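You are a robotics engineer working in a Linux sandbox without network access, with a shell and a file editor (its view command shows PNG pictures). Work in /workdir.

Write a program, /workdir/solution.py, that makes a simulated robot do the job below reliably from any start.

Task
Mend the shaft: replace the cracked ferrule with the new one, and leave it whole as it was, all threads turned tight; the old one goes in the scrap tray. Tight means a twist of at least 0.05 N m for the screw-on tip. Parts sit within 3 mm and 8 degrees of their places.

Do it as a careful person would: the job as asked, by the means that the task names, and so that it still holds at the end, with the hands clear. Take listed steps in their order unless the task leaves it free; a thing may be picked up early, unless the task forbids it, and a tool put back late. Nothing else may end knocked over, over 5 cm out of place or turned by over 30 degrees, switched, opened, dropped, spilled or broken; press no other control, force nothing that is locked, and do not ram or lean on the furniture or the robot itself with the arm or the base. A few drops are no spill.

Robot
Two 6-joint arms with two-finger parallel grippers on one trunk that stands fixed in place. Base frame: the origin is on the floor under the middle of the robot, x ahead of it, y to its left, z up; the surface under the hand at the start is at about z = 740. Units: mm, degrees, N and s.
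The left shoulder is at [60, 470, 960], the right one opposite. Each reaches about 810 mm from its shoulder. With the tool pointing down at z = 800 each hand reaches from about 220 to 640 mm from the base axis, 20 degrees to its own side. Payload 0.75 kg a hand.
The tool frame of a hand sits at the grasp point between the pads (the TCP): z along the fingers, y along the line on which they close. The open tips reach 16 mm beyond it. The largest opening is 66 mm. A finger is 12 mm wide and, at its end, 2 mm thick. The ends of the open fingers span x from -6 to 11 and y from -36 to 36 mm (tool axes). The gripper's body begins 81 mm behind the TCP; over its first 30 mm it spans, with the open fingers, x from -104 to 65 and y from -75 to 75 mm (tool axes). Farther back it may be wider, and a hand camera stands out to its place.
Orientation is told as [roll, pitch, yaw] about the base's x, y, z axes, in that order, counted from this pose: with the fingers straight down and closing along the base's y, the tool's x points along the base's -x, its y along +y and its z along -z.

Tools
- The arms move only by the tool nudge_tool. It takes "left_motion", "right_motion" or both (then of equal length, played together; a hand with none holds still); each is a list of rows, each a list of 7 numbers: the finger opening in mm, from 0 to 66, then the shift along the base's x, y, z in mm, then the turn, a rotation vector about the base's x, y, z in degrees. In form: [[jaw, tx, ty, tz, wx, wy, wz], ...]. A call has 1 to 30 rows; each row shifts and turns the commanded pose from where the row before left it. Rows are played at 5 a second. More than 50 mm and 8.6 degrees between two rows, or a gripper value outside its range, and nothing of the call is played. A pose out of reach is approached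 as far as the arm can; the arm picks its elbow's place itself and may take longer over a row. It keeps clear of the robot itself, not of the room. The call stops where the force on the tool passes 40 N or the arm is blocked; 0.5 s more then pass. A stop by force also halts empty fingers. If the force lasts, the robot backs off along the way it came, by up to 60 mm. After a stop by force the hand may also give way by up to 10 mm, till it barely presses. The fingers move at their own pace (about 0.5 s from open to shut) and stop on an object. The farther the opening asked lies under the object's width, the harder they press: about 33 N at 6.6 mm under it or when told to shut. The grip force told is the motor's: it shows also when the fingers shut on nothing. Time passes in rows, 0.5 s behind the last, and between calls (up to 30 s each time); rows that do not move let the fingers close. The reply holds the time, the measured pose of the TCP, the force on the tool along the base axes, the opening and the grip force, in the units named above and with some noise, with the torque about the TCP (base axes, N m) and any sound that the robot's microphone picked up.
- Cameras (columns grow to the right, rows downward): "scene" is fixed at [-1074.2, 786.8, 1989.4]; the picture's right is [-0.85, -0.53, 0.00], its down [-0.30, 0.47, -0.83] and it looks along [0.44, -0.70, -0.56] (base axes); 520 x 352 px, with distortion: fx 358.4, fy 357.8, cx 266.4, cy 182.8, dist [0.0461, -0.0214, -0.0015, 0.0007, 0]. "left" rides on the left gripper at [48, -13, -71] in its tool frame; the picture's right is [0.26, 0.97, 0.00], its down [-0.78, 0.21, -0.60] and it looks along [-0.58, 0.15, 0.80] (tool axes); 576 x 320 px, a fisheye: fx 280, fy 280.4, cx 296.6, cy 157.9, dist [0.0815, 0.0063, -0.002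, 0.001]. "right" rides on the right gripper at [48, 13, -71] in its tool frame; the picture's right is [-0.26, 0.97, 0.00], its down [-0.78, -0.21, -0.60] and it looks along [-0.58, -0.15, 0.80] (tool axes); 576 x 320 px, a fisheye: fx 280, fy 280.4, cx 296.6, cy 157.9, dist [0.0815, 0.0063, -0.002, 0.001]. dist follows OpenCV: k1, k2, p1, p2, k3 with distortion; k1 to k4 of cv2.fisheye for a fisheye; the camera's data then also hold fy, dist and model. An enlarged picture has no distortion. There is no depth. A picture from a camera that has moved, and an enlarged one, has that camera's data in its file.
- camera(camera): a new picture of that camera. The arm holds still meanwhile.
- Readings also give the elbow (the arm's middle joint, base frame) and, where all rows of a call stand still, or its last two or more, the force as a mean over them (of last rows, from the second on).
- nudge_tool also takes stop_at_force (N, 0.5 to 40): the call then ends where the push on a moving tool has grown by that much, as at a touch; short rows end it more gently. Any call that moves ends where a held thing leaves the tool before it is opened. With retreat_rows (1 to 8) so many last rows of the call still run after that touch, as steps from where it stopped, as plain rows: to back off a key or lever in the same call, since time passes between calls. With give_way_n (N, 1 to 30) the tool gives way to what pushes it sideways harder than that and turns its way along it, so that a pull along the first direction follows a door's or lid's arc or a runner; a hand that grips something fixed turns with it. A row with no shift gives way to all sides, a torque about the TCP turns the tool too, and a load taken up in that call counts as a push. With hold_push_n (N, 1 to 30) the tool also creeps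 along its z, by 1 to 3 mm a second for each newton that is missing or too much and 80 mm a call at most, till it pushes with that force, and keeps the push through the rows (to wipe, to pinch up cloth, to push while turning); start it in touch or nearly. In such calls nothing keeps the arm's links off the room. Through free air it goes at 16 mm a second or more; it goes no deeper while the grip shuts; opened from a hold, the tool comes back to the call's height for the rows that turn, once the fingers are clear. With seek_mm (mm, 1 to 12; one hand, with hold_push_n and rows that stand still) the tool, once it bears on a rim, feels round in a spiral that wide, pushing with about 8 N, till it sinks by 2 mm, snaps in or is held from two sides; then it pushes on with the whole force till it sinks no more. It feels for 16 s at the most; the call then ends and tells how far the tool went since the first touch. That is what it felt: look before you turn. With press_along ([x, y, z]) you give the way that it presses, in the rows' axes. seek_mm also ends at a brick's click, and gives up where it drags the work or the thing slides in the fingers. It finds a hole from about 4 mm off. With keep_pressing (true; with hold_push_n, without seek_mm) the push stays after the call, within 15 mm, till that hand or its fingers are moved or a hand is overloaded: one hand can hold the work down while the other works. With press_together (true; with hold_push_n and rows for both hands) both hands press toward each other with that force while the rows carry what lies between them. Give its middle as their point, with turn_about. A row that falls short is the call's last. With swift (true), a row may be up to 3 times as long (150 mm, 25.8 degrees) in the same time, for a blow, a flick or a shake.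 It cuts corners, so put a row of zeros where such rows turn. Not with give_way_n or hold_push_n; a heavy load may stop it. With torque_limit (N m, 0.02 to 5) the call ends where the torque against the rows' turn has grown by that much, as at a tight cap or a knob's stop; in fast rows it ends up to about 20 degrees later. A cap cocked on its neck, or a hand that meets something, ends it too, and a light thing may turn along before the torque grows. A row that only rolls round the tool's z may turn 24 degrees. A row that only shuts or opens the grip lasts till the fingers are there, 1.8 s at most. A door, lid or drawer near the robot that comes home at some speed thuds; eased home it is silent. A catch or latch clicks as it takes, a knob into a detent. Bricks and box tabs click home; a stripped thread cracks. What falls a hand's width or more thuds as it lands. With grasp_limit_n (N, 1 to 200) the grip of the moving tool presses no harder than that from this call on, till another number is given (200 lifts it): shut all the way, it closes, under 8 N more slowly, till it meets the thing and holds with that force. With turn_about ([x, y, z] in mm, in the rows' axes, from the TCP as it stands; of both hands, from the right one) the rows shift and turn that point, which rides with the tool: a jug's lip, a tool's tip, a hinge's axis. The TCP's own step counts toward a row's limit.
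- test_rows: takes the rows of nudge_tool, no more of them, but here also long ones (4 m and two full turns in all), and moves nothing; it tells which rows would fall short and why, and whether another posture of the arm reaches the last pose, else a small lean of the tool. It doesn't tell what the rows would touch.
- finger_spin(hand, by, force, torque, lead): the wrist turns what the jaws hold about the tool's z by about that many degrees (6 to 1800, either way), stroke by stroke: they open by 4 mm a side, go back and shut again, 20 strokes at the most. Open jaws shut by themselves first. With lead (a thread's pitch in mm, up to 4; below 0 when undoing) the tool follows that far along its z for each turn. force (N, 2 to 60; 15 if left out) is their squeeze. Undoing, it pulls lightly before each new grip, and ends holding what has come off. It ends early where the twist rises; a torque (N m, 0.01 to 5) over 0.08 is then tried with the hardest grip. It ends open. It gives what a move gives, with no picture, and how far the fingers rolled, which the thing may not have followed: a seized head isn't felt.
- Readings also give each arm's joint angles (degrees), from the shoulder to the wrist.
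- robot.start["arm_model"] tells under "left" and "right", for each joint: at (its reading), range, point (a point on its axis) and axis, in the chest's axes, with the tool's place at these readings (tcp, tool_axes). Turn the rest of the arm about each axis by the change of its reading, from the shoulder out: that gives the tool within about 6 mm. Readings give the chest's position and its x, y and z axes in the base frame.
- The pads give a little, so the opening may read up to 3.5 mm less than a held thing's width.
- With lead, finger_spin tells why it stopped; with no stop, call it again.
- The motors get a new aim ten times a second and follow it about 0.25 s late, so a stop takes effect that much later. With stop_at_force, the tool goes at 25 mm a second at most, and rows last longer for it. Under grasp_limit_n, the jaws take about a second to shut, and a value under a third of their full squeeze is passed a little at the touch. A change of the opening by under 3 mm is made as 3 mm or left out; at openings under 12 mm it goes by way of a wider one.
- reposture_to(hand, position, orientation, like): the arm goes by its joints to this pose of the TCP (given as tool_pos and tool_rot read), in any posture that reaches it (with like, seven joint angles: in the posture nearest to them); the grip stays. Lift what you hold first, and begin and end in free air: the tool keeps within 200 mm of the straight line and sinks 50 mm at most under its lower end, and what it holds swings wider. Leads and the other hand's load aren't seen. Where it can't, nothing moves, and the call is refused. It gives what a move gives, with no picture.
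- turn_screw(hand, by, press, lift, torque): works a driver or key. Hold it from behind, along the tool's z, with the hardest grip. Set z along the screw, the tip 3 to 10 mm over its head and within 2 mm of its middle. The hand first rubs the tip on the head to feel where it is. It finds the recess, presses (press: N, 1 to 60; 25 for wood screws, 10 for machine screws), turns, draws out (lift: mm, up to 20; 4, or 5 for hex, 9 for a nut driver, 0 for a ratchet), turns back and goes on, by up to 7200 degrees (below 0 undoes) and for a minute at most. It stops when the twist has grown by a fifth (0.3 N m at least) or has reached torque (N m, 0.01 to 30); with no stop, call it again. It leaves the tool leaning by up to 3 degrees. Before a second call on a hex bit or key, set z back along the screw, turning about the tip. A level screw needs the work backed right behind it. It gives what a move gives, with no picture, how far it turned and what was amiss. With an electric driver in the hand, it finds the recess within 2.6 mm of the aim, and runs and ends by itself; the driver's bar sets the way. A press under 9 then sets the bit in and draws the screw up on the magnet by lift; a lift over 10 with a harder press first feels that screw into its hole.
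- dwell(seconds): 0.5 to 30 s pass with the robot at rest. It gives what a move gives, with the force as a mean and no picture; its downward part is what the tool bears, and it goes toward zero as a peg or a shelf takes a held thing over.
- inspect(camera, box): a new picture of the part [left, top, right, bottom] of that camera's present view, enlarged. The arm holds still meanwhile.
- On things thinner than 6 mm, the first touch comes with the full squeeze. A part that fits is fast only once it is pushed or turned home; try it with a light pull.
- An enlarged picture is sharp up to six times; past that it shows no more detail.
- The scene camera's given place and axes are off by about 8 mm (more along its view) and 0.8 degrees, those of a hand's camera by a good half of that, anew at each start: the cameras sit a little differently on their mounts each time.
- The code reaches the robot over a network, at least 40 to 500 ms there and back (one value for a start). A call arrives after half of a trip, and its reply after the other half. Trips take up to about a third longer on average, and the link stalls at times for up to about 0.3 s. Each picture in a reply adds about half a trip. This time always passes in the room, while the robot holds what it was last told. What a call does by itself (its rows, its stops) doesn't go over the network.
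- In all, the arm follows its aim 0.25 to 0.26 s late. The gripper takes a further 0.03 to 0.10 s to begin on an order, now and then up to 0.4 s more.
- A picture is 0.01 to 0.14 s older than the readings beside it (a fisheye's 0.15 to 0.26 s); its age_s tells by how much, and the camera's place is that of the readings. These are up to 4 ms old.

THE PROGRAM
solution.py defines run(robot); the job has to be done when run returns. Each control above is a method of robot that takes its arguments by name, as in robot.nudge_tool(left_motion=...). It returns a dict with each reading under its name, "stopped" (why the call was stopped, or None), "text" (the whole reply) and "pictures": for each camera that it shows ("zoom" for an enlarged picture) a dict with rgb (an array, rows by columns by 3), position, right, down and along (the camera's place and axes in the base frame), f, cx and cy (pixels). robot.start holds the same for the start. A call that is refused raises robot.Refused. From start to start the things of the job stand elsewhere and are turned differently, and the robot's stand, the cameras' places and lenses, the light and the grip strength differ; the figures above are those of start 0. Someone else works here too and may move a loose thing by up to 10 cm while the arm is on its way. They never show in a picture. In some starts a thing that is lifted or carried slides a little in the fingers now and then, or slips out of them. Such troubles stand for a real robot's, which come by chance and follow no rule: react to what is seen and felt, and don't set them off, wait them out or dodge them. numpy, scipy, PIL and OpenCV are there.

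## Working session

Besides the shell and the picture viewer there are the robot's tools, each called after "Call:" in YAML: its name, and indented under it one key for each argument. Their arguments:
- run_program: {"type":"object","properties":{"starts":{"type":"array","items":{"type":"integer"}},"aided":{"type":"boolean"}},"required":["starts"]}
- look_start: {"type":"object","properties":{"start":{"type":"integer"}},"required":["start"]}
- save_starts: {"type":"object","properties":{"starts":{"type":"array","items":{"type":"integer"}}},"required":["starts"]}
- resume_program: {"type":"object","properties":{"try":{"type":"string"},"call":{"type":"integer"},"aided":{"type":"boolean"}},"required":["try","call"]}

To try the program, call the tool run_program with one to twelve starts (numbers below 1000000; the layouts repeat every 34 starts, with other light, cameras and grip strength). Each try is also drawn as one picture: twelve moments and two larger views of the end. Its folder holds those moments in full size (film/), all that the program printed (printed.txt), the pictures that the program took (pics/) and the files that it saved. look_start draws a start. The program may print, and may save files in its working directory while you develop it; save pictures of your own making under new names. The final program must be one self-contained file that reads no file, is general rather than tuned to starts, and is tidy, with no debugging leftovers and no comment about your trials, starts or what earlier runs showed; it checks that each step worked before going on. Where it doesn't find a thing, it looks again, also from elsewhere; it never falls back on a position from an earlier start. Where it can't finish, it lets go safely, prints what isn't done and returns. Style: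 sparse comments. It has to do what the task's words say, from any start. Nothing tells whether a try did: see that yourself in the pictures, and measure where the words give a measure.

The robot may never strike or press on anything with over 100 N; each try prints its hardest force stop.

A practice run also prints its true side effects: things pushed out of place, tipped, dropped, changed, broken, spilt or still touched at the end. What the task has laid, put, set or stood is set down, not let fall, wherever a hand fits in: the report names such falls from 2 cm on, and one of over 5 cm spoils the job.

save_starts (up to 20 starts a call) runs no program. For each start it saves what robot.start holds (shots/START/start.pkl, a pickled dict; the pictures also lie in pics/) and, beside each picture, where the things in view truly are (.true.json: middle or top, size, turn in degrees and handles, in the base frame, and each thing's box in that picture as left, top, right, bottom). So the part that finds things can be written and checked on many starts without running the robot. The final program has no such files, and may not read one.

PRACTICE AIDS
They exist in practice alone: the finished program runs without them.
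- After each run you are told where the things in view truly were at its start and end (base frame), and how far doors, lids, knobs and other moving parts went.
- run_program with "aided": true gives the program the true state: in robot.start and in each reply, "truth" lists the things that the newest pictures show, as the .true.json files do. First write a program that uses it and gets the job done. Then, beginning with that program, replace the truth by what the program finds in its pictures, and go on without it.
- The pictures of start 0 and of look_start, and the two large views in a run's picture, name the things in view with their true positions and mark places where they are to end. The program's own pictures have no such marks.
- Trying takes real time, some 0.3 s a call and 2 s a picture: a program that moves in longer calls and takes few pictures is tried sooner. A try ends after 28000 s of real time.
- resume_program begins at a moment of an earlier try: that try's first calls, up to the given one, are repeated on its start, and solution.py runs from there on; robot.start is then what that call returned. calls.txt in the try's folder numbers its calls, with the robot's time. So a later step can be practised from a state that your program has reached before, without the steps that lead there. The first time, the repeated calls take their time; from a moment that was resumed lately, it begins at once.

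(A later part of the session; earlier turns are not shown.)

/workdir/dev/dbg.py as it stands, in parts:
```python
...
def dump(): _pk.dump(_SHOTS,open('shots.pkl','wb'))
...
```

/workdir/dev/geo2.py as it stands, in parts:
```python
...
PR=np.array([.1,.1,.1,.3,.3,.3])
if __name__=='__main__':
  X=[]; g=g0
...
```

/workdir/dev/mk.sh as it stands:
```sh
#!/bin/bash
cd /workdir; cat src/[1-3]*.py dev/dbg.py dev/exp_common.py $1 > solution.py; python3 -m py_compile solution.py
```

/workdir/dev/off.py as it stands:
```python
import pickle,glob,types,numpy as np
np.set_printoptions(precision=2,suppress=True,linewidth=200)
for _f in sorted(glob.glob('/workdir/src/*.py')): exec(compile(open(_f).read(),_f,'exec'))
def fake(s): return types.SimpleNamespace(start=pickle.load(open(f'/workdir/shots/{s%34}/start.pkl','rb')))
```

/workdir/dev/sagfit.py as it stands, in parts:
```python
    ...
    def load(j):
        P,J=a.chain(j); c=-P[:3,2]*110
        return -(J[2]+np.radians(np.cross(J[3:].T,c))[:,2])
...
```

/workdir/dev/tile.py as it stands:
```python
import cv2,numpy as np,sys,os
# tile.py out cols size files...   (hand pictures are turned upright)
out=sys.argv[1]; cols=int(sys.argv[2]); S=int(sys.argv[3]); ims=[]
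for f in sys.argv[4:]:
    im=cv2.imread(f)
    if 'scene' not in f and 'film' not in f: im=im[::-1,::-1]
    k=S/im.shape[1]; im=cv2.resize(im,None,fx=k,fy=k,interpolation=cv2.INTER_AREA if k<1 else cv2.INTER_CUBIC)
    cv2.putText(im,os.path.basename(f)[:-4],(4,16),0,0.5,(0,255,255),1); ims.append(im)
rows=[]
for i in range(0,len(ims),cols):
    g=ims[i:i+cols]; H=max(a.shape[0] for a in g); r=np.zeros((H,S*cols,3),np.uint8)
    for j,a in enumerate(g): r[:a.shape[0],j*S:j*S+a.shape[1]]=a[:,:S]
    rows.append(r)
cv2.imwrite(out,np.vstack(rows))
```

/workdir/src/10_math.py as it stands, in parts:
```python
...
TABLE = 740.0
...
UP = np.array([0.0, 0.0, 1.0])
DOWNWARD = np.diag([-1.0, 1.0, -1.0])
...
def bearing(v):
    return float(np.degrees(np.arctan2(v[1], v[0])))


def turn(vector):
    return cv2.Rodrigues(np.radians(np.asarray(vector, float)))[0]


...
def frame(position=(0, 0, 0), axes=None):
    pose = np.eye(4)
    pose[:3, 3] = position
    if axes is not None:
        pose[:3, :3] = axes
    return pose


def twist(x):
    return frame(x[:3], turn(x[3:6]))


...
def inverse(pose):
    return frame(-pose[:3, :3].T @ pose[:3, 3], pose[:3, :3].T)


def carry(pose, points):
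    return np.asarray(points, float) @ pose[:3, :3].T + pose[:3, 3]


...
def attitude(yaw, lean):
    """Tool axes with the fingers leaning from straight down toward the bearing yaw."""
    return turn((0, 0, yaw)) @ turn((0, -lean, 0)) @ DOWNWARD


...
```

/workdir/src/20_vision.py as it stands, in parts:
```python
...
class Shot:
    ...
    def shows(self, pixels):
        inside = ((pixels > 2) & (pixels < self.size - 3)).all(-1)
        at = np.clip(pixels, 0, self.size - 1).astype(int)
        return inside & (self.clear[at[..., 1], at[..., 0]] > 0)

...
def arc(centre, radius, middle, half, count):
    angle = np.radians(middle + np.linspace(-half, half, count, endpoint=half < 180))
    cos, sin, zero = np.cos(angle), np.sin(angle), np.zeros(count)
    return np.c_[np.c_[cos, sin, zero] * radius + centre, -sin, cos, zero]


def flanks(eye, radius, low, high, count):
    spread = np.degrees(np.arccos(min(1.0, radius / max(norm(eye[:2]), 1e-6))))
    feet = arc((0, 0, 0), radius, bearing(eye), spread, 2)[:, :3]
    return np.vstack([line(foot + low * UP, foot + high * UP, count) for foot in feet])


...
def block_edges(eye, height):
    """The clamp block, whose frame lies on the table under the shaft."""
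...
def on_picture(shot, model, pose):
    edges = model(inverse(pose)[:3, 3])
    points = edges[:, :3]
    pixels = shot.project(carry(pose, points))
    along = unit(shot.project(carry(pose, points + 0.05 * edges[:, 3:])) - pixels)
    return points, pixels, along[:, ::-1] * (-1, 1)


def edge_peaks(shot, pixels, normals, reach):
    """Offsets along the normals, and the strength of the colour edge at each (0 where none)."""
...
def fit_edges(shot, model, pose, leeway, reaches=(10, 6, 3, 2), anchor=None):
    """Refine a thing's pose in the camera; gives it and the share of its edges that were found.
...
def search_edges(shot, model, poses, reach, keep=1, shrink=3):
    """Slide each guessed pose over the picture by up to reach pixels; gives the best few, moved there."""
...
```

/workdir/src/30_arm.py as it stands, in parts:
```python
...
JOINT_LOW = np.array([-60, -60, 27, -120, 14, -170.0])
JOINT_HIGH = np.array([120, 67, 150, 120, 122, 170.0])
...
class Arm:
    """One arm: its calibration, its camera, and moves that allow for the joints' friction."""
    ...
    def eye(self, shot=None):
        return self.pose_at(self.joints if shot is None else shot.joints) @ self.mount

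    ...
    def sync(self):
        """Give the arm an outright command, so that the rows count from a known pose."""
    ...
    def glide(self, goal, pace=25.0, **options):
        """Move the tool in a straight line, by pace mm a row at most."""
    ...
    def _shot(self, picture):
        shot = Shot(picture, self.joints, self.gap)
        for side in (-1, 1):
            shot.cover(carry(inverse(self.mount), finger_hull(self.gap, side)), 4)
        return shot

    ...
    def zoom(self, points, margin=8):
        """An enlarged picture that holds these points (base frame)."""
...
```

```bash
cd /workdir && grep -v "see " runs/018_start6/printed.txt | sed -e "s/('new f[^)]*), //" | cut -c1-170 | awk 'NR<16 || (NR>44 && NR<76)'; ls runs/018_start6/pics
```

```text
mount True [ 42.41 -12.6  -65.62 -31.29 -23.93  71.82]
[ 0.    0.43 -0.33  2.29 -2.2   0.72  0.   -0.    2.37] [431.04  96.98  -1.82]
  19.9 at rel tip [ -0.34   0.1  109.49] z [ 0.05 -0.06] F [-0.6, 0.4, 0.4] Mz 0.02 gap 22.0 0.1 q6 -118.5  
[ 0.08  1.07  0.47 -0.11 -0.02 -0.07]
  21.2 shut rel tip [ -0.23   0.08 109.47] z [ 0.03 -0.04] F [1.3, -1.7, -0.5] Mz -0.01 gap 12.4 16.4 q6 -118.5  
  27.7 rolled rel tip [ -0.23  -0.26 109.92] z [-0.06 -0.24] F [-1.2, 0.8, 0.8] Mz -0.03 gap 12.4 16.5 q6 117.7  
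  28.5 open rel tip [ -0.74  -0.48 110.42] z [-0.18 -0.27] F [1.0, 0.2, 0.1] Mz 0.02 gap 22.2 0.1 q6 117.8  
  34.9 back rel tip [ -1.07  -0.16 110.21] z [-0.27 -0.18] F [-1.1, -0.3, 0.2] Mz 0.02 gap 22.2 0.1 q6 -117.6  
  36.2 at rel tip [ -0.03   0.2  110.49] z [ 0.01 -0.05] F [-2.4, 2.7, -0.3] Mz -0.01 gap 22.2 0.2 q6 -118.0  
[ 0.07  1.06  0.54 -0.1  -0.09  0.  ]
  37.0 shut rel tip [  0.19   0.18 110.59] z [ 0.02 -0.06] F [-0.2, -1.1, 0.6] Mz -0.01 gap 12.4 16.8 q6 -118.2  
  43.5 rolled rel tip [ -0.24  -0.15 111.03] z [-0.07 -0.22] F [0.5, -0.4, -0.3] Mz 0.01 gap 12.2 16.3 q6 117.5  
  44.3 open rel tip [ -0.25  -0.28 111.41] z [-0.16 -0.26] F [-3.2, 2.4, -0.2] Mz 0.0 gap 22.2 0.1 q6 117.5  
  50.7 back rel tip [  0.68  -0.99 112.85] z [ 0.06 -0.36] F [-0.2, 0.4, -0.1] Mz 0.05 gap 22.2 0.0 q6 -117.5  
  53.2 at rel tip [  0.57   0.09 111.37] z [-0.03  0.  ] F [-1.0, 1.2, 1.1] Mz -0.02 gap 22.2 0.0 q6 -118.4  
 143.0 at rel tip [  0.13   0.42 114.45] z [-0.04  0.18] F [-1.9, 1.9, -0.4] Mz -0.02 gap 22.2 0.0 q6 -118.3  
[-0.05  1.08  0.37 -0.05 -0.12 -0.15]
 144.3 shut rel tip [ -0.05   0.1  114.35] z [-0.02  0.14] F [2.1, -2.5, 2.2] Mz 0.03 gap 12.2 16.2 q6 -118.2  
 150.8 rolled rel tip [  0.01   0.09 114.96] z [-0.11  0.11] F [0.5, 0.0, -0.4] Mz 0.01 gap 12.2 15.9 q6 117.7  
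 152.1 open rel tip [ -0.3   -0.13 114.96] z [-0.19  0.05] F [-0.2, -0.1, 0.9] Mz 0.03 gap 22.2 0.1 q6 117.8  
 158.6 back rel tip [ -0.95   0.41 115.33] z [-0.37  0.22] F [0.0, -0.6, -0.7] Mz -0.02 gap 22.2 0.2 q6 -117.5  
 162.3 at rel tip [  0.5    0.19 114.17] z [0.19 0.06] F [-2.1, 2.1, -0.2] Mz -0.03 gap 22.2 0.1 q6 -118.2  
[-0.05  1.1   0.53 -0.16 -0.1   0.04]
 163.6 shut rel tip [  0.78   0.39 114.29] z [ 0.11 -0.  ] F [-0.9, 1.4, -0.6] Mz -0.03 gap 12.4 16.3 q6 -118.2  
 170.1 rolled rel tip [ -0.35  -0.55 114.98] z [ 0.03 -0.02] F [0.2, -0.1, 1.0] Mz 0.01 gap 12.4 16.0 q6 117.6  
 171.9 pulled rel tip [ -0.45  -0.54 114.88] z [-0.01 -0.03] F [3.44, -3.4, -4.67] Mz 0.02 gap 12.4 16.1 q6 117.6  
   call 69 TRUTH [('screw', [428.0, 105.0, 859.0], -151.0, 0), ('crack', [428.0, 105.0, 830.0], -90.0, 0), ('brass', [428.0, 105.0, 844.0], -90.0, 0)]
 173.5 open rel tip [ -1.08  -1.06 114.61] z [-0.28  0.07] F [-0.9, 2.1, -0.8] Mz -0.02 gap 22.4 0.0 q6 117.6  
 180.1 back rel tip [ -2.05  -0.87 115.48] z [-0.49  0.17] F [-1.1, 0.4, 0.0] Mz -0.03 gap 22.4 0.0 q6 -117.9  
 185.0 at rel tip [ -0.24   0.86 114.09] z [-0.19  0.15] F [0.9, 0.6, -0.8] Mz 0.01 gap 22.4 0.1 q6 -118.6  
[-0.02  1.32  0.19 -0.17  0.27  0.06]
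 186.3 shut rel tip [  0.11  -0.41 114.34] z [-0.04 -0.15] F [0.8, -1.2, 0.4] Mz -0.02 gap 12.4 16.2 q6 -118.6  
 192.8 rolled rel tip [  0.37  -0.66 114.66] z [ 0.07 -0.26] F [1.6, -1.1, 0.1] Mz 0.03 gap 12.2 16.5 q6 117.8  
 194.6 pulled rel tip [  0.14  -0.47 114.86] z [-0.05 -0.27] F [0.44, -0.4, -1.39] Mz -0.02 gap 12.2 16.3 q6 117.8  
   call 79 TRUTH [('screw', [428.0, 105.0, 859.0], 82.0, 1), ('crack', [428.0, 105.0, 830.0], -90.0, 0), ('brass', [428.0, 105.0, 844.0], -90.0, 0)]
 195.7 open rel tip [  0.19  -1.91 114.73] z [ 0.14 -0.67] F [2.6, -3.2, 1.1] Mz -0.03 gap 22.2 0.1 q6 117.8  
 202.3 back rel tip [ -0.42  -1.71 112.84] z [ 0.1  -0.76] F [-0.6, 0.7, -0.2] Mz 0.01 gap 22.2 0.1 q6 -117.7  
 205.9 at rel tip [ -0.12  -0.11 115.98] z [-0.05  0.04] F [-0.6, 0.9, 0.7] Mz -0.05 gap 22.2 0.0 q6 -119.0  
[-0.    1.21  0.37 -0.08  0.02 -0.01]
 207.3 shut rel tip [ -0.22  -0.01 115.78] z [-0.08  0.07] F [0.6, 0.1, 0.0] Mz -0.01 gap 12.2 16.3 q6 -118.9  
 213.7 rolled rel tip [ -0.21  -0.18 115.82] z [-0.11 -0.14] F [0.6, -1.0, 0.1] Mz 0.02 gap 12.2 17.0 q6 117.3  
 215.6 pulled rel tip [ -0.14  -0.35 116.33] z [-0.13 -0.13] F [0.31, -0.79, -1.4] Mz 0.01 gap 12.2 16.5 q6 117.4  
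   call 88 TRUTH [('screw', [428.0, 105.0, 860.0], -42.0, 0), ('crack', [428.0, 105.0, 830.0], -90.0, 0), ('brass', [428.0, 105.0, 844.0], -90.0, 0)]
 216.7 open rel tip [  0.09  -0.65 116.63] z [ 0.02 -0.23] F [2.5, -3.3, -0.7] Mz 0.03 gap 22.2 0.1 q6 117.4  
 223.1 back rel tip [ -0.65  -0.32 116.71] z [-0.13 -0.1 ] F [-1.7, 0.8, -0.2] Mz 0.0 gap 22.2 0.0 q6 -117.8  
 224.4 at rel tip [ -0.13   0.1  116.79] z [-0.04 -0.04] F [0.3, 0.9, 1.1] Mz 0.04 gap 22.2 0.2 q6 -118.6  
000_left.json
000_left.png
000_right.json
000_right.png
000_scene.json
000_scene.png
003_zoom.json
003_zoom.png
004_zoom.json
004_zoom.png
007_zoom.json
007_zoom.png
009_zoom.json
009_zoom.png
013_zoom.json
013_zoom.png
089_zoom.json
089_zoom.png
101_zoom.json
101_zoom.png
112_zoom.json
112_zoom.png
120_zoom.json
120_zoom.png
128_zoom.json
128_zoom.png
136_zoom.json
136_zoom.png
140_zoom.json
140_zoom.png
143_zoom.json
143_zoom.png
150_zoom.json
150_zoom.png
153_zoom.json
153_zoom.png
156_left.json
156_left.png
159_zoom.json
159_zoom.png
160_zoom.json
160_zoom.png
167_zoom.json
167_zoom.png
169_zoom.json
169_zoom.png
172_zoom.json
172_zoom.png
174_zoom.json
174_zoom.png
182_zoom.json
182_zoom.png
186_zoom.json
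186_zoom.png
188_left.json
188_left.png
191_zoom.json
191_zoom.png
192_zoom.json
192_zoom.png
197_zoom.json
197_zoom.png
199_zoom.json
199_zoom.png
201_zoom.json
201_zoom.png
204_zoom.json
204_zoom.png
206_zoom.json
206_zoom.png
208_zoom.json
208_zoom.png
210_zoom.json
210_zoom.png
219_zoom.json
219_zoom.png
222_zoom.json
222_zoom.png
224_left.json
224_left.png
226_zoom.json
226_zoom.png
227_zoom.json
227_zoom.png
229_zoom.json
229_zoom.png
230_zoom.json
230_zoom.png
232_zoom.json
232_zoom.png
233_zoom.json
233_zoom.png
```

```bash
cd /workdir && grep -v "see " runs/018_start6/printed.txt | sed -e "s/('new f[^)]*), //" | cut -c1-170 | awk 'NR>75 && NR<128' | grep -v "back\|^\[" ; cd runs/018_start6/pics; python3 ../../../dev/tile.py /workdir/view/m.png 4 450 {101,120,140,150,160,167,174,182,199,208,227,233}_zoom.png
```

```text
 225.4 shut rel tip [  0.02  -0.01 116.61] z [ 0.15 -0.11] F [1.7, -3.6, 2.8] Mz 0.03 gap 12.2 15.8 q6 -118.8  
 231.8 rolled rel tip [ -0.07  -0.58 116.76] z [ 0.14 -0.36] F [-0.7, 0.3, 0.5] Mz 0.01 gap 12.2 16.3 q6 117.4  
 233.7 pulled rel tip [ -0.15  -0.3  117.53] z [ 0.1  -0.31] F [0.77, -0.75, -0.99] Mz 0.02 gap 12.2 16.4 q6 117.4  
   call 95 TRUTH [('screw', [428.0, 105.0, 860.0], -166.0, 0), ('crack', [428.0, 105.0, 830.0], -90.0, 0), ('brass', [428.0, 105.0, 844.0], -90.0, 0)]
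 234.8 open rel tip [  0.14  -1.04 117.42] z [ 0.25 -0.43] F [2.1, -2.1, -0.9] Mz 0.02 gap 22.2 0.1 q6 117.5  
 242.5 at rel tip [ -0.06   0.1  117.34] z [0.01 0.08] F [-3.7, 3.3, 0.9] Mz -0.01 gap 22.2 0.1 q6 -118.8  
 243.8 shut rel tip [  0.07  -0.53 117.26] z [ 0.13 -0.06] F [1.5, -1.6, 1.3] Mz -0.05 gap 12.2 16.8 q6 -118.8  
 250.3 rolled rel tip [  0.27  -0.17 117.59] z [ 0.01 -0.2 ] F [2.2, -2.4, 0.2] Mz 0.02 gap 12.2 16.7 q6 117.5  
 252.1 pulled rel tip [  0.38  -0.18 117.89] z [ 0.03 -0.22] F [0.2, -0.02, -1.81] Mz 0.0 gap 12.2 16.4 q6 117.5  
   call 102 TRUTH [('screw', [428.0, 105.0, 859.0], 66.0, 1), ('crack', [428.0, 105.0, 830.0], -90.0, 0), ('brass', [428.0, 105.0, 844.0], -90.0, 0)]
 253.8 open rel tip [  0.63  -1.14 116.93] z [ 0.17 -0.47] F [0.0, -0.6, -0.6] Mz 0.01 gap 22.2 0.1 q6 117.5  
 261.4 at rel tip [  0.06   0.37 116.84] z [-0.02 -0.01] F [-3.8, 4.2, -1.5] Mz 0.02 gap 22.2 0.0 q6 -119.4  
 262.8 shut rel tip [  0.71  -0.27 116.87] z [ 0.12 -0.15] F [1.8, -2.5, -0.1] Mz 0.04 gap 12.2 16.9 q6 -119.3  
 269.2 rolled rel tip [  0.08  -1.39 117.22] z [ 0.13 -0.29] F [-1.1, 1.3, -0.6] Mz 0.01 gap 12.2 16.3 q6 117.6  
 271.1 pulled rel tip [ -0.34  -1.52 117.81] z [ 0.02 -0.32] F [0.09, -0.05, -1.04] Mz 0.0 gap 12.2 16.5 q6 117.6  
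   call 109 TRUTH [('screw', [428.0, 105.0, 860.0], -57.0, 1), ('crack', [428.0, 105.0, 830.0], -90.0, 0), ('brass', [428.0, 105.0, 844.0], -90.0, 0)]
 272.2 open rel tip [ -0.12  -1.62 118.4 ] z [ 0.1  -0.39] F [-0.3, -0.6, -0.4] Mz -0.01 gap 22.2 0.1 q6 117.6  
 281.0 up rel tip [ -0.43  -1.89 127.23] z [ 0.11 -0.55] F [-0.7, -1.1, -1.1] Mz 0.05 gap 22.2 0.1 q6 -117.7  
   call 113 TRUTH [('screw', [428.0, 105.0, 859.0], -57.0, 0), ('crack', [428.0, 105.0, 830.0], -90.0, 0), ('brass', [428.0, 105.0, 844.0], -90.0, 0)]
 297.3 parked rel tip [-126.68  -21.43    1.41] z [ 0.06 -0.25] F [-1.5, 3.5, 1.0] Mz 0.01 gap 22.2 0.1 q6 55.7  
   call 122 TRUTH [('screw', [428.0, 105.0, 859.0], -57.0, 0), ('crack', [428.0, 105.0, 830.0], -90.0, 0), ('brass', [428.0, 105.0, 844.0], -90.0, 0)]
 298.3 open rel tip [-126.78  -21.43    1.41] z [ 0.05 -0.24] F [-0.8, 1.0, 0.4] Mz 0.02 gap 25.2 0.0 q6 55.6  
   call 125 TRUTH [('screw', [428.0, 105.0, 859.0], -57.0, 0), ('crack', [428.0, 105.0, 830.0], -90.0, 0), ('brass', [428.0, 105.0, 844.0], -90.0, 0)]
 313.7 at rel tip [  2.35  -0.18 101.25] z [ 0.13 -0.11] F [3.1, -3.2, -0.7] Mz 0.0 gap 25.2 0.0 q6 43.3  
 315.1 shut rel tip [  2.25  -0.43 101.45] z [ 0.08 -0.15] F [0.3, -0.4, -0.1] Mz -0.01 gap 12.0 17.6 q6 43.3  
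 317.1 lift rel tip [  1.97  -0.16 107.03] z [-0.06  0.06] F [0.2, -0.2, -2.9] Mz 0.0 gap 12.0 18.1 q6 43.3  
   call 140 TRUTH [('screw', [429.0, 104.0, 867.0], -57.0, 23), ('crack', [428.0, 104.0, 830.0], -90.0, 0), ('brass', [428.0, 105.0, 850.0], -90.0, 0)]
 319.4 lift rel tip [  2.22  -0.16 114.23] z [-0.09  0.1 ] F [0.5, -0.2, -1.9] Mz -0.02 gap 12.0 17.9 q6 43.3  
   call 142 TRUTH [('screw', [429.0, 104.0, 874.0], -57.0, 23), ('crack', [428.0, 104.0, 830.0], -90.0, 0), ('brass', [428.0, 105.0, 857.0], -90.0, 0)]
 321.6 lift rel tip [  2.16  -0.16 121.44] z [-0.03 -0.08] F [1.3, -1.5, -1.0] Mz -0.03 gap 12.0 17.8 q6 43.2  
   call 144 TRUTH [('screw', [429.0, 104.0, 881.0], -57.0, 23), ('crack', [428.0, 104.0, 830.0], -90.0, 0), ('brass', [428.0, 105.0, 864.0], -90.0, 0)]
 334.0 parked rel tip [-125.77   16.58    7.66] z [ 0.51 -0.67] F [-3.4, 4.6, 23.0] Mz -0.03 gap 11.2 15.6 q6 54.0  
   call 152 TRUTH [('screw', [301.0, 120.0, 763.0], -58.0, 8), ('crack', [428.0, 104.0, 830.0], -90.0, 0), ('brass', [305.0, 116.0, 744.0], -87.0, 1)]
 335.6 open rel tip [-124.97   17.34    7.66] z [ 0.49 -0.55] F [-2.5, 3.9, 3.3] Mz 0.04 gap 23.8 0.1 q6 54.0  
   call 155 TRUTH [('screw', [295.0, 126.0, 746.0], -56.0, 0), ('crack', [428.0, 104.0, 830.0], -90.0, 0), ('brass', [305.0, 110.0, 744.0], -88.0, 0)]
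 348.1 at rel tip [ 1.7  -0.14 87.64] z [0.05 0.02] F [-3.6, 2.6, -0.7] Mz 0.0 gap 24.2 0.0 q6 43.7  
 349.4 shut rel tip [ 1.71 -0.58 87.56] z [ 0.04 -0.11] F [0.9, 0.1, 1.1] Mz 0.02 gap 12.0 16.6 q6 43.4  
 351.5 lift rel tip [ 1.34 -0.25 91.03] z [-0.13  0.06] F [1.4, -0.8, -1.8] Mz -0.06 gap 12.0 17.2 q6 43.4  
   call 168 TRUTH [('screw', [295.0, 126.0, 746.0], -56.0, 0), ('crack', [428.0, 105.0, 834.0], -89.0, 0), ('brass', [305.0, 110.0, 744.0], -88.0, 0)]
 353.9 lift rel tip [ 1.03  0.02 97.15] z [-0.1   0.03] F [0.2, -1.5, -2.1] Mz -0.01 gap 12.0 16.9 q6 43.4  
   call 170 TRUTH [('screw', [295.0, 126.0, 746.0], -56.0, 0), ('crack', [428.0, 105.0, 840.0], -89.0, 0), ('brass', [305.0, 110.0, 744.0], -88.0, 0)]
 356.4 lift rel tip [  1.31  -0.31 104.35] z [-0.1   0.03] F [0.7, -0.3, -2.0] Mz -0.01 gap 12.0 16.6 q6 43.4  
   call 172 TRUTH [('screw', [295.0, 126.0, 746.0], -56.0, 0), ('crack', [428.0, 105.0, 847.0], -89.0, 0), ('brass', [305.0, 110.0, 744.0], -88.0, 0)]
 358.8 lift rel tip [  1.28  -0.35 112.04] z [-0.08  0.05] F [-0.2, 0.4, -2.4] Mz -0.04 gap 12.0 16.5 q6 43.4  
   call 174 TRUTH [('screw', [295.0, 126.0, 746.0], -56.0, 0), ('crack', [428.0, 105.0, 855.0], -89.0, 0), ('brass', [305.0, 110.0, 744.0], -88.0, 0)]
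 361.2 lift rel tip [  1.03  -0.44 117.74] z [-0.15  0.1 ] F [0.3, -0.7, -2.0] Mz -0.02 gap 12.0 16.9 q6 43.4  
```

View /workdir/view/m.png

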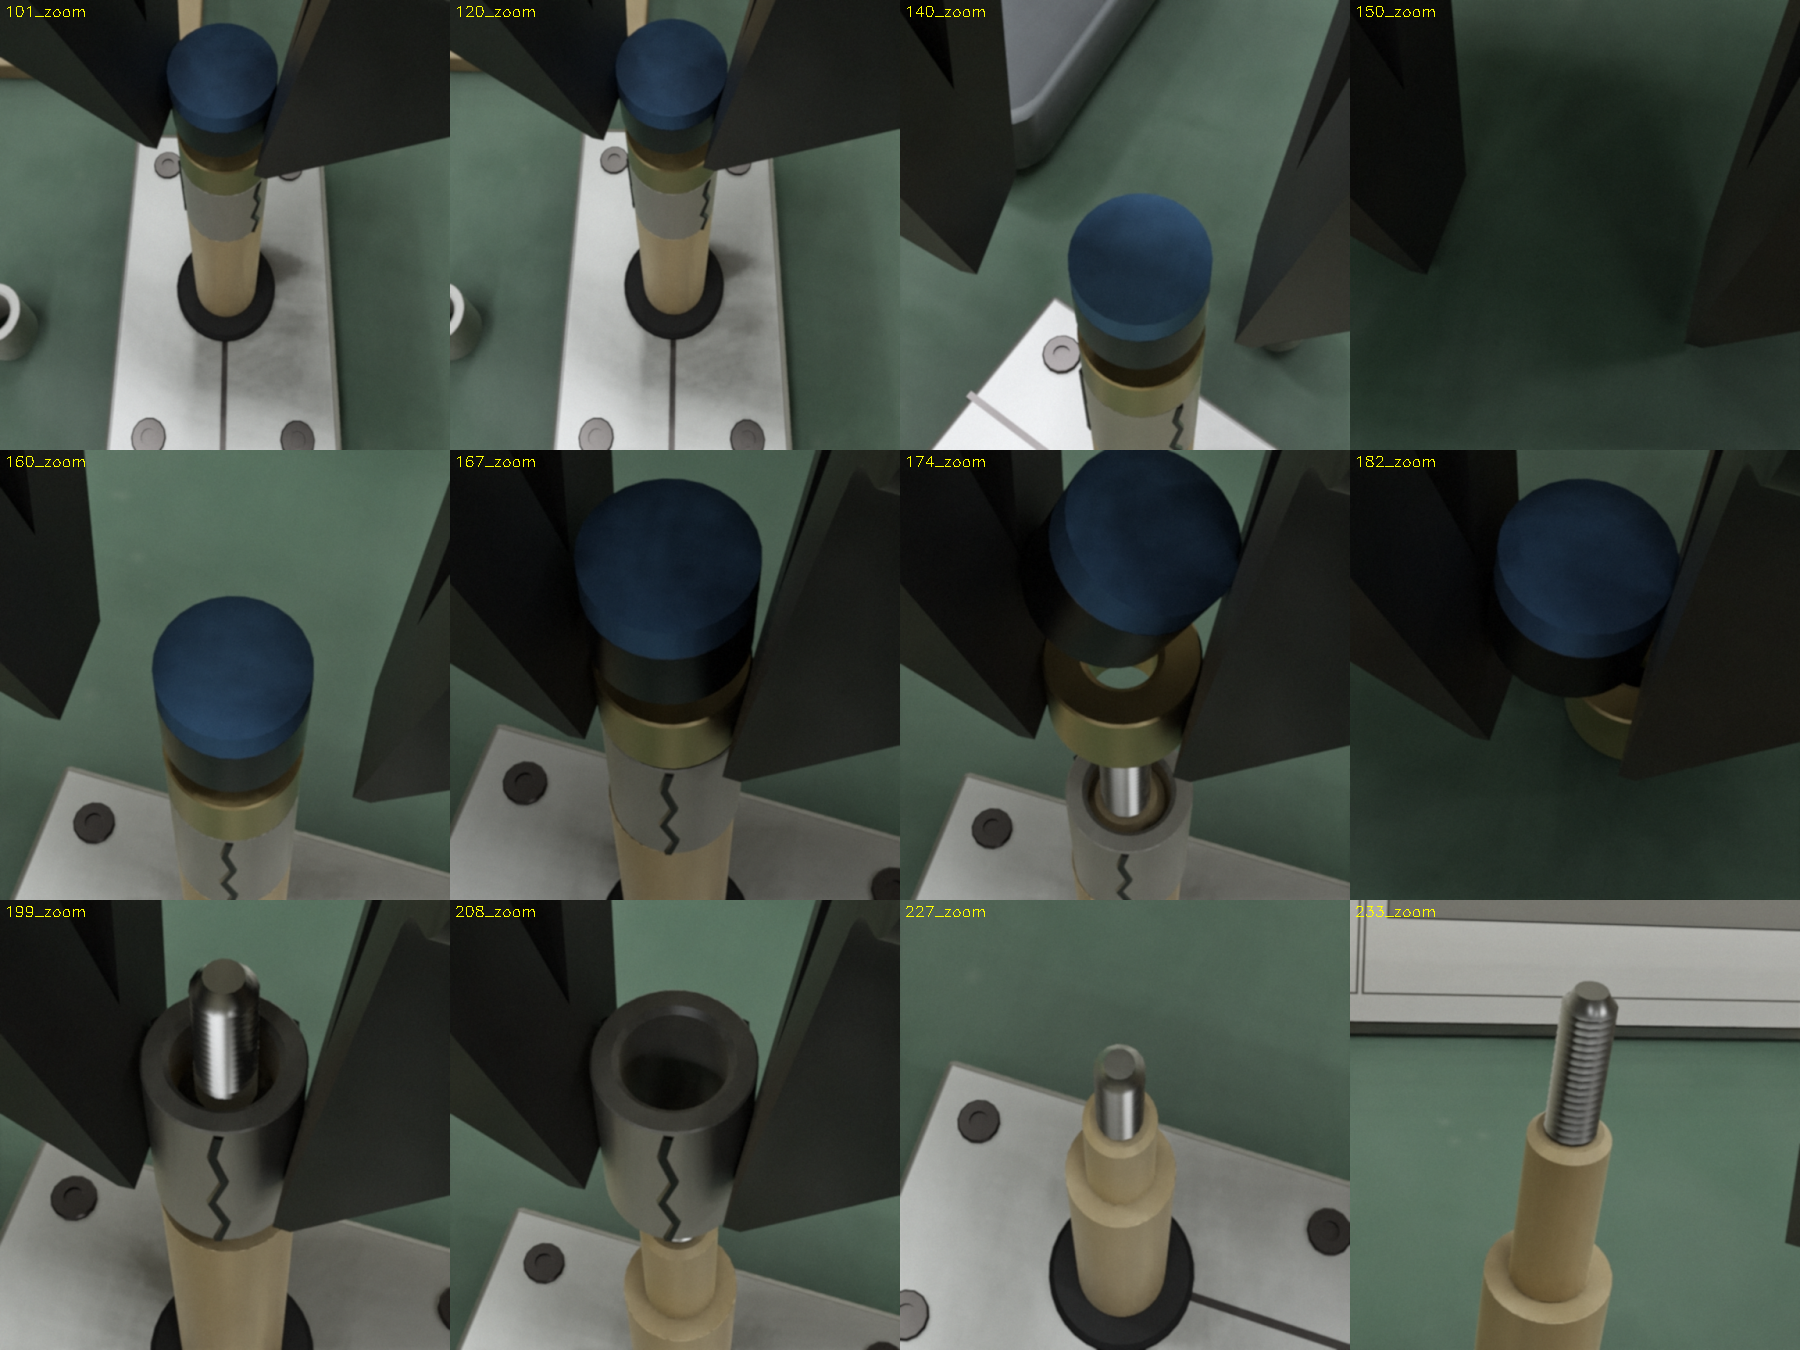

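```bash
cd /workdir && cat > dev/geo3.py <<'E'
import sys; sys.path.insert(0,'dev')
from off import *
S=pickle.load(open('runs/018_start6/shots.pkl','rb')); a=Arm(fake(6),'left')
site=frame((430.94,98.67,TABLE),turn(UP*-.9))
def get(i):
    d=S[i]; a.mount=d['mount']; a.errors=S[-1]['errors']; a.joints=d['joints']; a.gap=d['gap']; return a._shot(d['picture'])
def bare(p):
    def m(eye):
        t=bearing(eye)
        return np.vstack([flanks(eye,6.5,70,80,10),arc((0,0,80),6.5,t,110,24),arc((0,0,80),p[0],t,70,16),flanks(eye,p[0],81,p[1]-.5,16),arc((0,0,p[1]),p[0],t,100,20),
          arc((0,0,p[2]),p[3],t,70,12),flanks(eye,p[3],102,112,14),arc((0,0,p[4]),p[5],t,180,20)])
    return m
if __name__=='__main__':
  ims=[]
  for i in(-5,-3,-1):
    s0=get(i-1); T,sup=fit_edges(s0,lambda e:block_edges(e,120),inverse(a.eye())@site,[3,3,3,1,1,1]); s=get(i)
    p=np.array([4,98.5,99.3,2.5,115.5,1.5])
    for reach in(12,8,5,3,3):
        pts,px,nm=on_picture(s,bare(p),T); o,st=edge_peaks(s,px,nm,reach); w=st/(st+4)/(1+(o/reach*2)**2); b=w.argmax(1); r=np.arange(len(px)); tg=px+o[r,b][:,None]*nm; w=w[r,b]*s.shows(px)
        p=least_squares(lambda v:((on_picture(s,bare(v),T)[1]-tg)*nm).sum(1)*w,p,loss='cauchy').x
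    print(sup,p)
    im=cv2.resize(np.clip(s.rgb[...,::-1]*1.4,0,255).astype(np.uint8),None,fx=1,fy=1)
    for u in on_picture(s,bare(p),T)[1]: cv2.circle(im,tuple(int(v) for v in u*16),14,(0,0,255),-1,16,4)
    ims.append(im[::-1,::-1])
  cv2.imwrite('view/m.png',np.hstack(ims))
E
python3 dev/geo3.py
```

```text
0.965 [  4.12  97.56  98.27   2.44 114.29   1.74]
0.9903846153846154 [  4.1   97.99  98.91   2.51 114.51   1.66]
0.8835616438356164 [  3.99  99.05  99.44   2.5  115.49   1.37]
```

View /workdir/view/m.png

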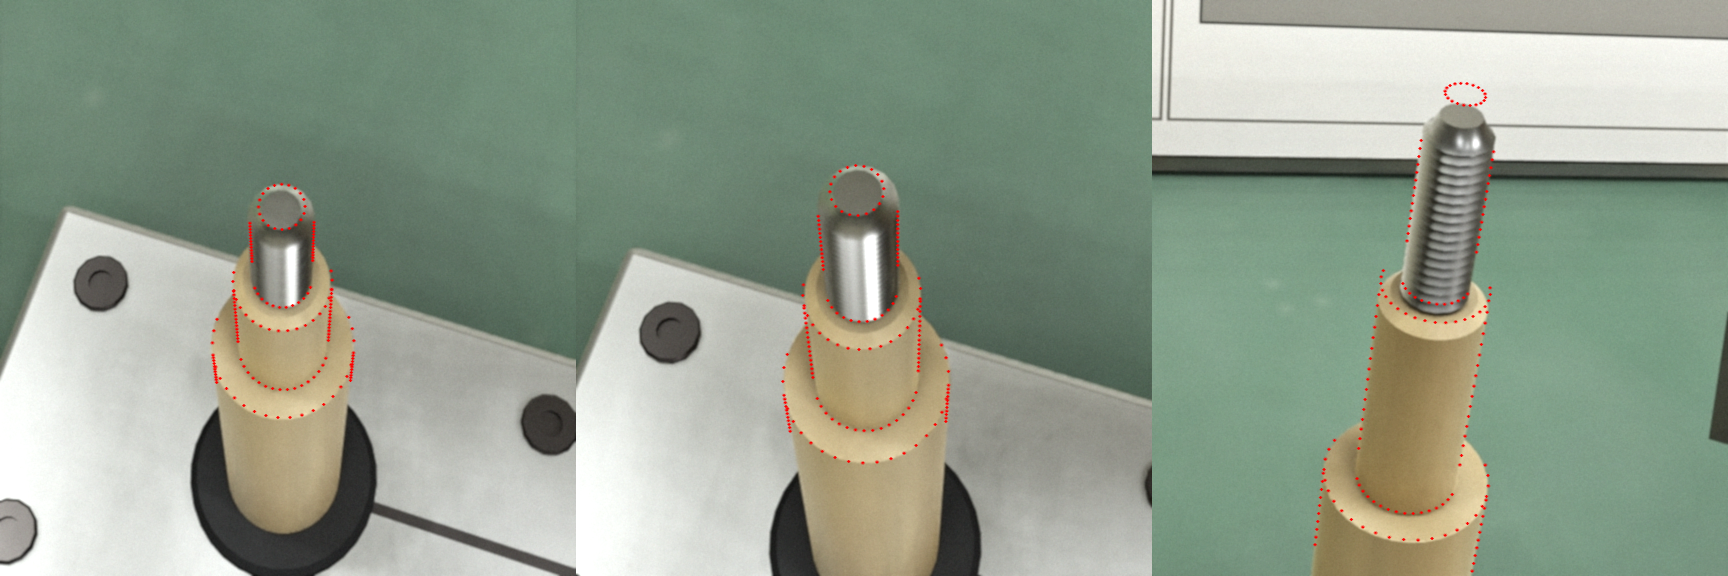

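```bash
cd /workdir && cat > dev/geo4.py <<'E'
from geo3 import *
for i,d in enumerate(S): print(i,d['t'],d['gap'],end='; ')
def ring(p):
    def m(eye):
        t=bearing(eye)
        return np.vstack([flanks(eye,6.5,0,p[0],10),arc((0,0,0),6.5,t,80,20),arc((0,0,p[0]),6.5,t,180,40),arc((0,0,p[0]),p[1],t,180,30),arc((0,0,p[0]-p[3]),p[2],t+180,130,24)])
    return m
ims=[]
for t,p,z in((361.2,[20,5.2,4.2,1],23.6),(363.7,[20,5.2,4.2,1],23.6),(353.9,[20,5.2,4.2,1],23.6),(321.6,[8,3.4,2.7,.7],17.5)):
    i=[k for k,d in enumerate(S) if d['t']==t][0]; s=get(i); p=np.array(p,float)
    G=inverse(a.mount)@frame((1.8,0,z),DOWNWARD)
    T,sup=max([fit_edges(s,ring(p),g,[3,3,3,2,2,.01],(16,10,6,3,2)) for g in [G]+search_edges(s,ring(p),[G],40,2)],key=lambda f:f[1])
    for reach in(5,3,3):
        pts,px,nm=on_picture(s,ring(p),T); o,st=edge_peaks(s,px,nm,reach); w=st/(st+4)/(1+(o/reach*2)**2); b=w.argmax(1); r=np.arange(len(px)); tg=px+o[r,b][:,None]*nm; w=w[r,b]*s.shows(px)
        v=least_squares(lambda v:((on_picture(s,ring(np.r_[p[0],v[:3]]),T@twist(np.r_[v[3:],0]))[1]-tg)*nm).sum(1)*w,np.r_[p[1:],np.zeros(5)],loss='cauchy').x; p[1:]=v[:3]; T=T@twist(np.r_[v[3:],0])
    H=a.mount@T; print('\n',sup,p,H[:3,3],np.degrees(H[:2,2]))
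    im=np.clip(s.rgb[...,::-1]*2.2,0,255).astype(np.uint8).copy()
    for u in on_picture(s,ring(p),T)[1]: cv2.circle(im,tuple(int(v) for v in u*16),14,(0,0,255),-1,16,4)
    ims.append(im[::-1,::-1][:450,70:500])
cv2.imwrite('view/m.png',np.hstack(ims))
E
python3 dev/geo4.py
```

```text
0 2.9 34.0; 1 2.9 34.0; 2 5.8 34.0; 3 8.3 34.0; 4 14.5 22.0; 5 171.9 12.4; 6 194.6 12.2; 7 215.6 12.2; 8 233.7 12.2; 9 252.1 12.2; 10 271.1 12.2; 11 281.0 22.2; 12 286.9 22.2; 13 297.3 22.2; 14 300.2 25.2; 15 302.6 25.2; 16 306.4 25.2; 17 306.4 25.2; 18 315.1 12.0; 19 317.1 12.0; 20 319.4 12.0; 21 321.6 12.0; 22 334.0 11.2; 23 337.0 24.2; 24 339.4 24.2; 25 343.3 24.2; 26 343.3 24.2; 27 349.4 12.0; 28 351.5 12.0; 29 353.9 12.0; 30 356.4 12.0; 31 358.8 12.0; 32 361.2 12.0; 33 363.7 12.0; 34 375.5 12.0; 35 378.4 24.0; 36 380.9 24.0; 37 383.5 40.0; 38 383.5 40.0; 39 385.2 40.0; 40 385.2 40.0; 41 388.2 40.0; 42 388.2 40.0; 
 0.5636363636363636 [20.    4.94  4.21  1.08] [ 0.98  0.37 24.88] [-0.7  -0.26]

 0.5272727272727272 [20.    4.94  4.39  0.51] [ 1.01  0.35 24.82] [-0.71 -0.26]

 0.5454545454545454 [20.    4.94  4.28  0.82] [ 1.01  0.33 24.83] [-0.69 -0.15]

 0.37349397590361444 [8.   3.31 2.7  0.46] [ 0.99  0.64 20.61] [-1.57  1.3 ]
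```

View /workdir/view/m.png

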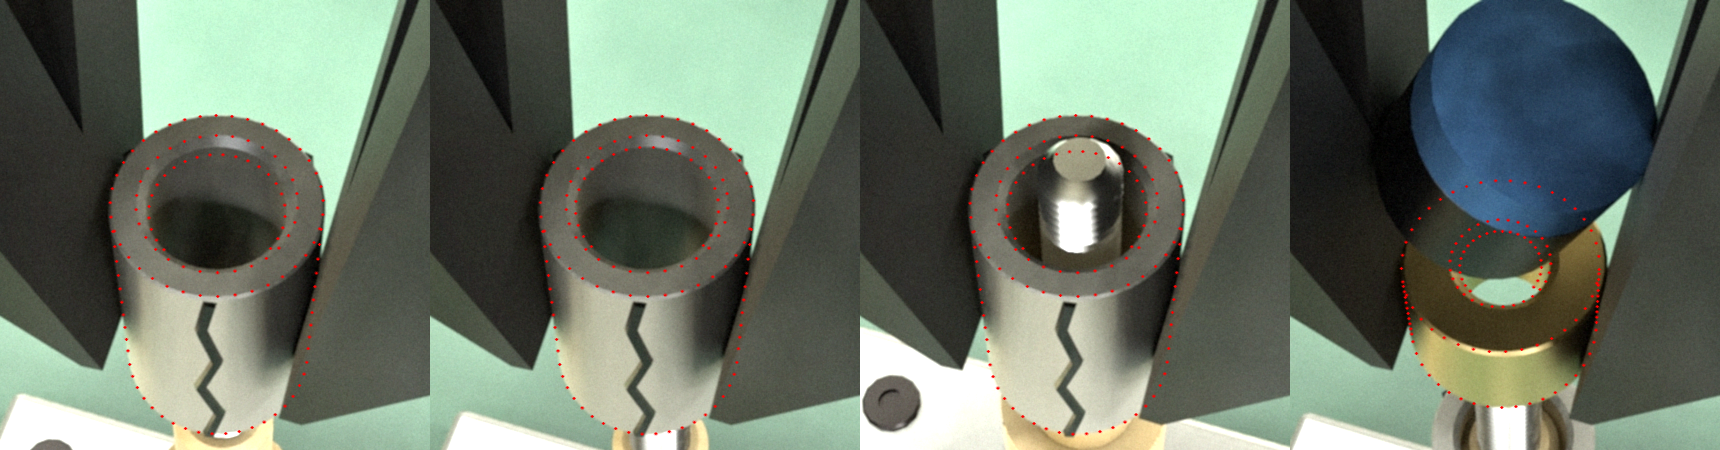

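```bash
cd /workdir && cat > dev/exp4.py <<'E'
def run(robot):
    a=Arm(robot,'left'); b=Arm(robot,'right'); a.sync(); b.sync(); L=[]
    JOINT_HIGH[4]=126; JOINT_LOW[4]=2
    b.jaw=24; b.glide(frame((330,-110,900),attitude(0,0))); a.glide(frame((330,110,1010),attitude(-90,65)))
    for g in(frame((330,-110,900),attitude(0,0)),frame((330,-110,900),attitude(90,0)),frame((330,-110,900),attitude(-90,0)),frame((330,-110,900),attitude(180,0)),frame((330,-30,1010),attitude(90,88))):
        b.glide(g,rest=3); s=a.zoom(carry(b.pose,[(x,y,z) for x,y in((-110,0),(70,0),(0,80),(0,-80)) for z in(-160,-60)]+[(0,0,20)])); L.append((a.eye(),b.pose,b.mount))
    _pk.dump(L,open('rel.pkl','wb')); dump()
E
dev/mk.sh dev/exp4.py
```

```text
(no output)
```

Call:
run_program:
  starts: [7]
  aided: true

```text
start 7: the program crashed; ended at 23 s after 12 calls; force stops 0; side effects: none; picture: runs/019_start7/film.png
truly, at the start (base frame, mm): screw-on tip middle [428.0, 155.0, 854.0], turned -90.0 degrees; cracked ferrule middle [428.0, 155.0, 830.0], turned -90.0 degrees; scrap top [483.0, -3.0, 744.0], turned -108.0 degrees; scrap tray middle [483.0, -3.0, 752.0], turned -108.0 degrees; tip parts board middle [462.0, 321.0, 747.0], turned -77.0 degrees
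truly, at the end (base frame, mm): screw-on tip middle [428.0, 155.0, 854.0], turned -90.0 degrees; cracked ferrule middle [428.0, 155.0, 830.0], turned -90.0 degrees; scrap top [483.0, -3.0, 744.0], turned -108.0 degrees; scrap tray middle [483.0, -3.0, 752.0], turned -108.0 degrees; tip parts board middle [462.0, 321.0, 747.0], turned -77.0 degrees; ferrule leaflet middle [661.0, 262.0, 873.0], turned -90.0 degrees
Traceback (most recent call last):
  File "solution.py", line 542, in run
    b.glide(g,rest=3); s=a.zoom(carry(b.pose,[(x,y,z) for x,y in((-110,0),(70,0),(0,80),(0,-80)) for z in(-160,-60)]+[(0,0,20)])); L.append((a.eye(),b.pose,b.mount))
    ~~~~~~~^^^^^^^^^^
  File "solution.py", line 410, in glide
    raise Trouble("a place is out of the %s arm's reach" % self.side)
<run_path>.Trouble: a place is out of the right arm's reach
```

```bash
cd /workdir && python3 dev/tile.py view/m.png 3 576 runs/019_start7/pics/*zoom.png
```

```text
(no output)
```

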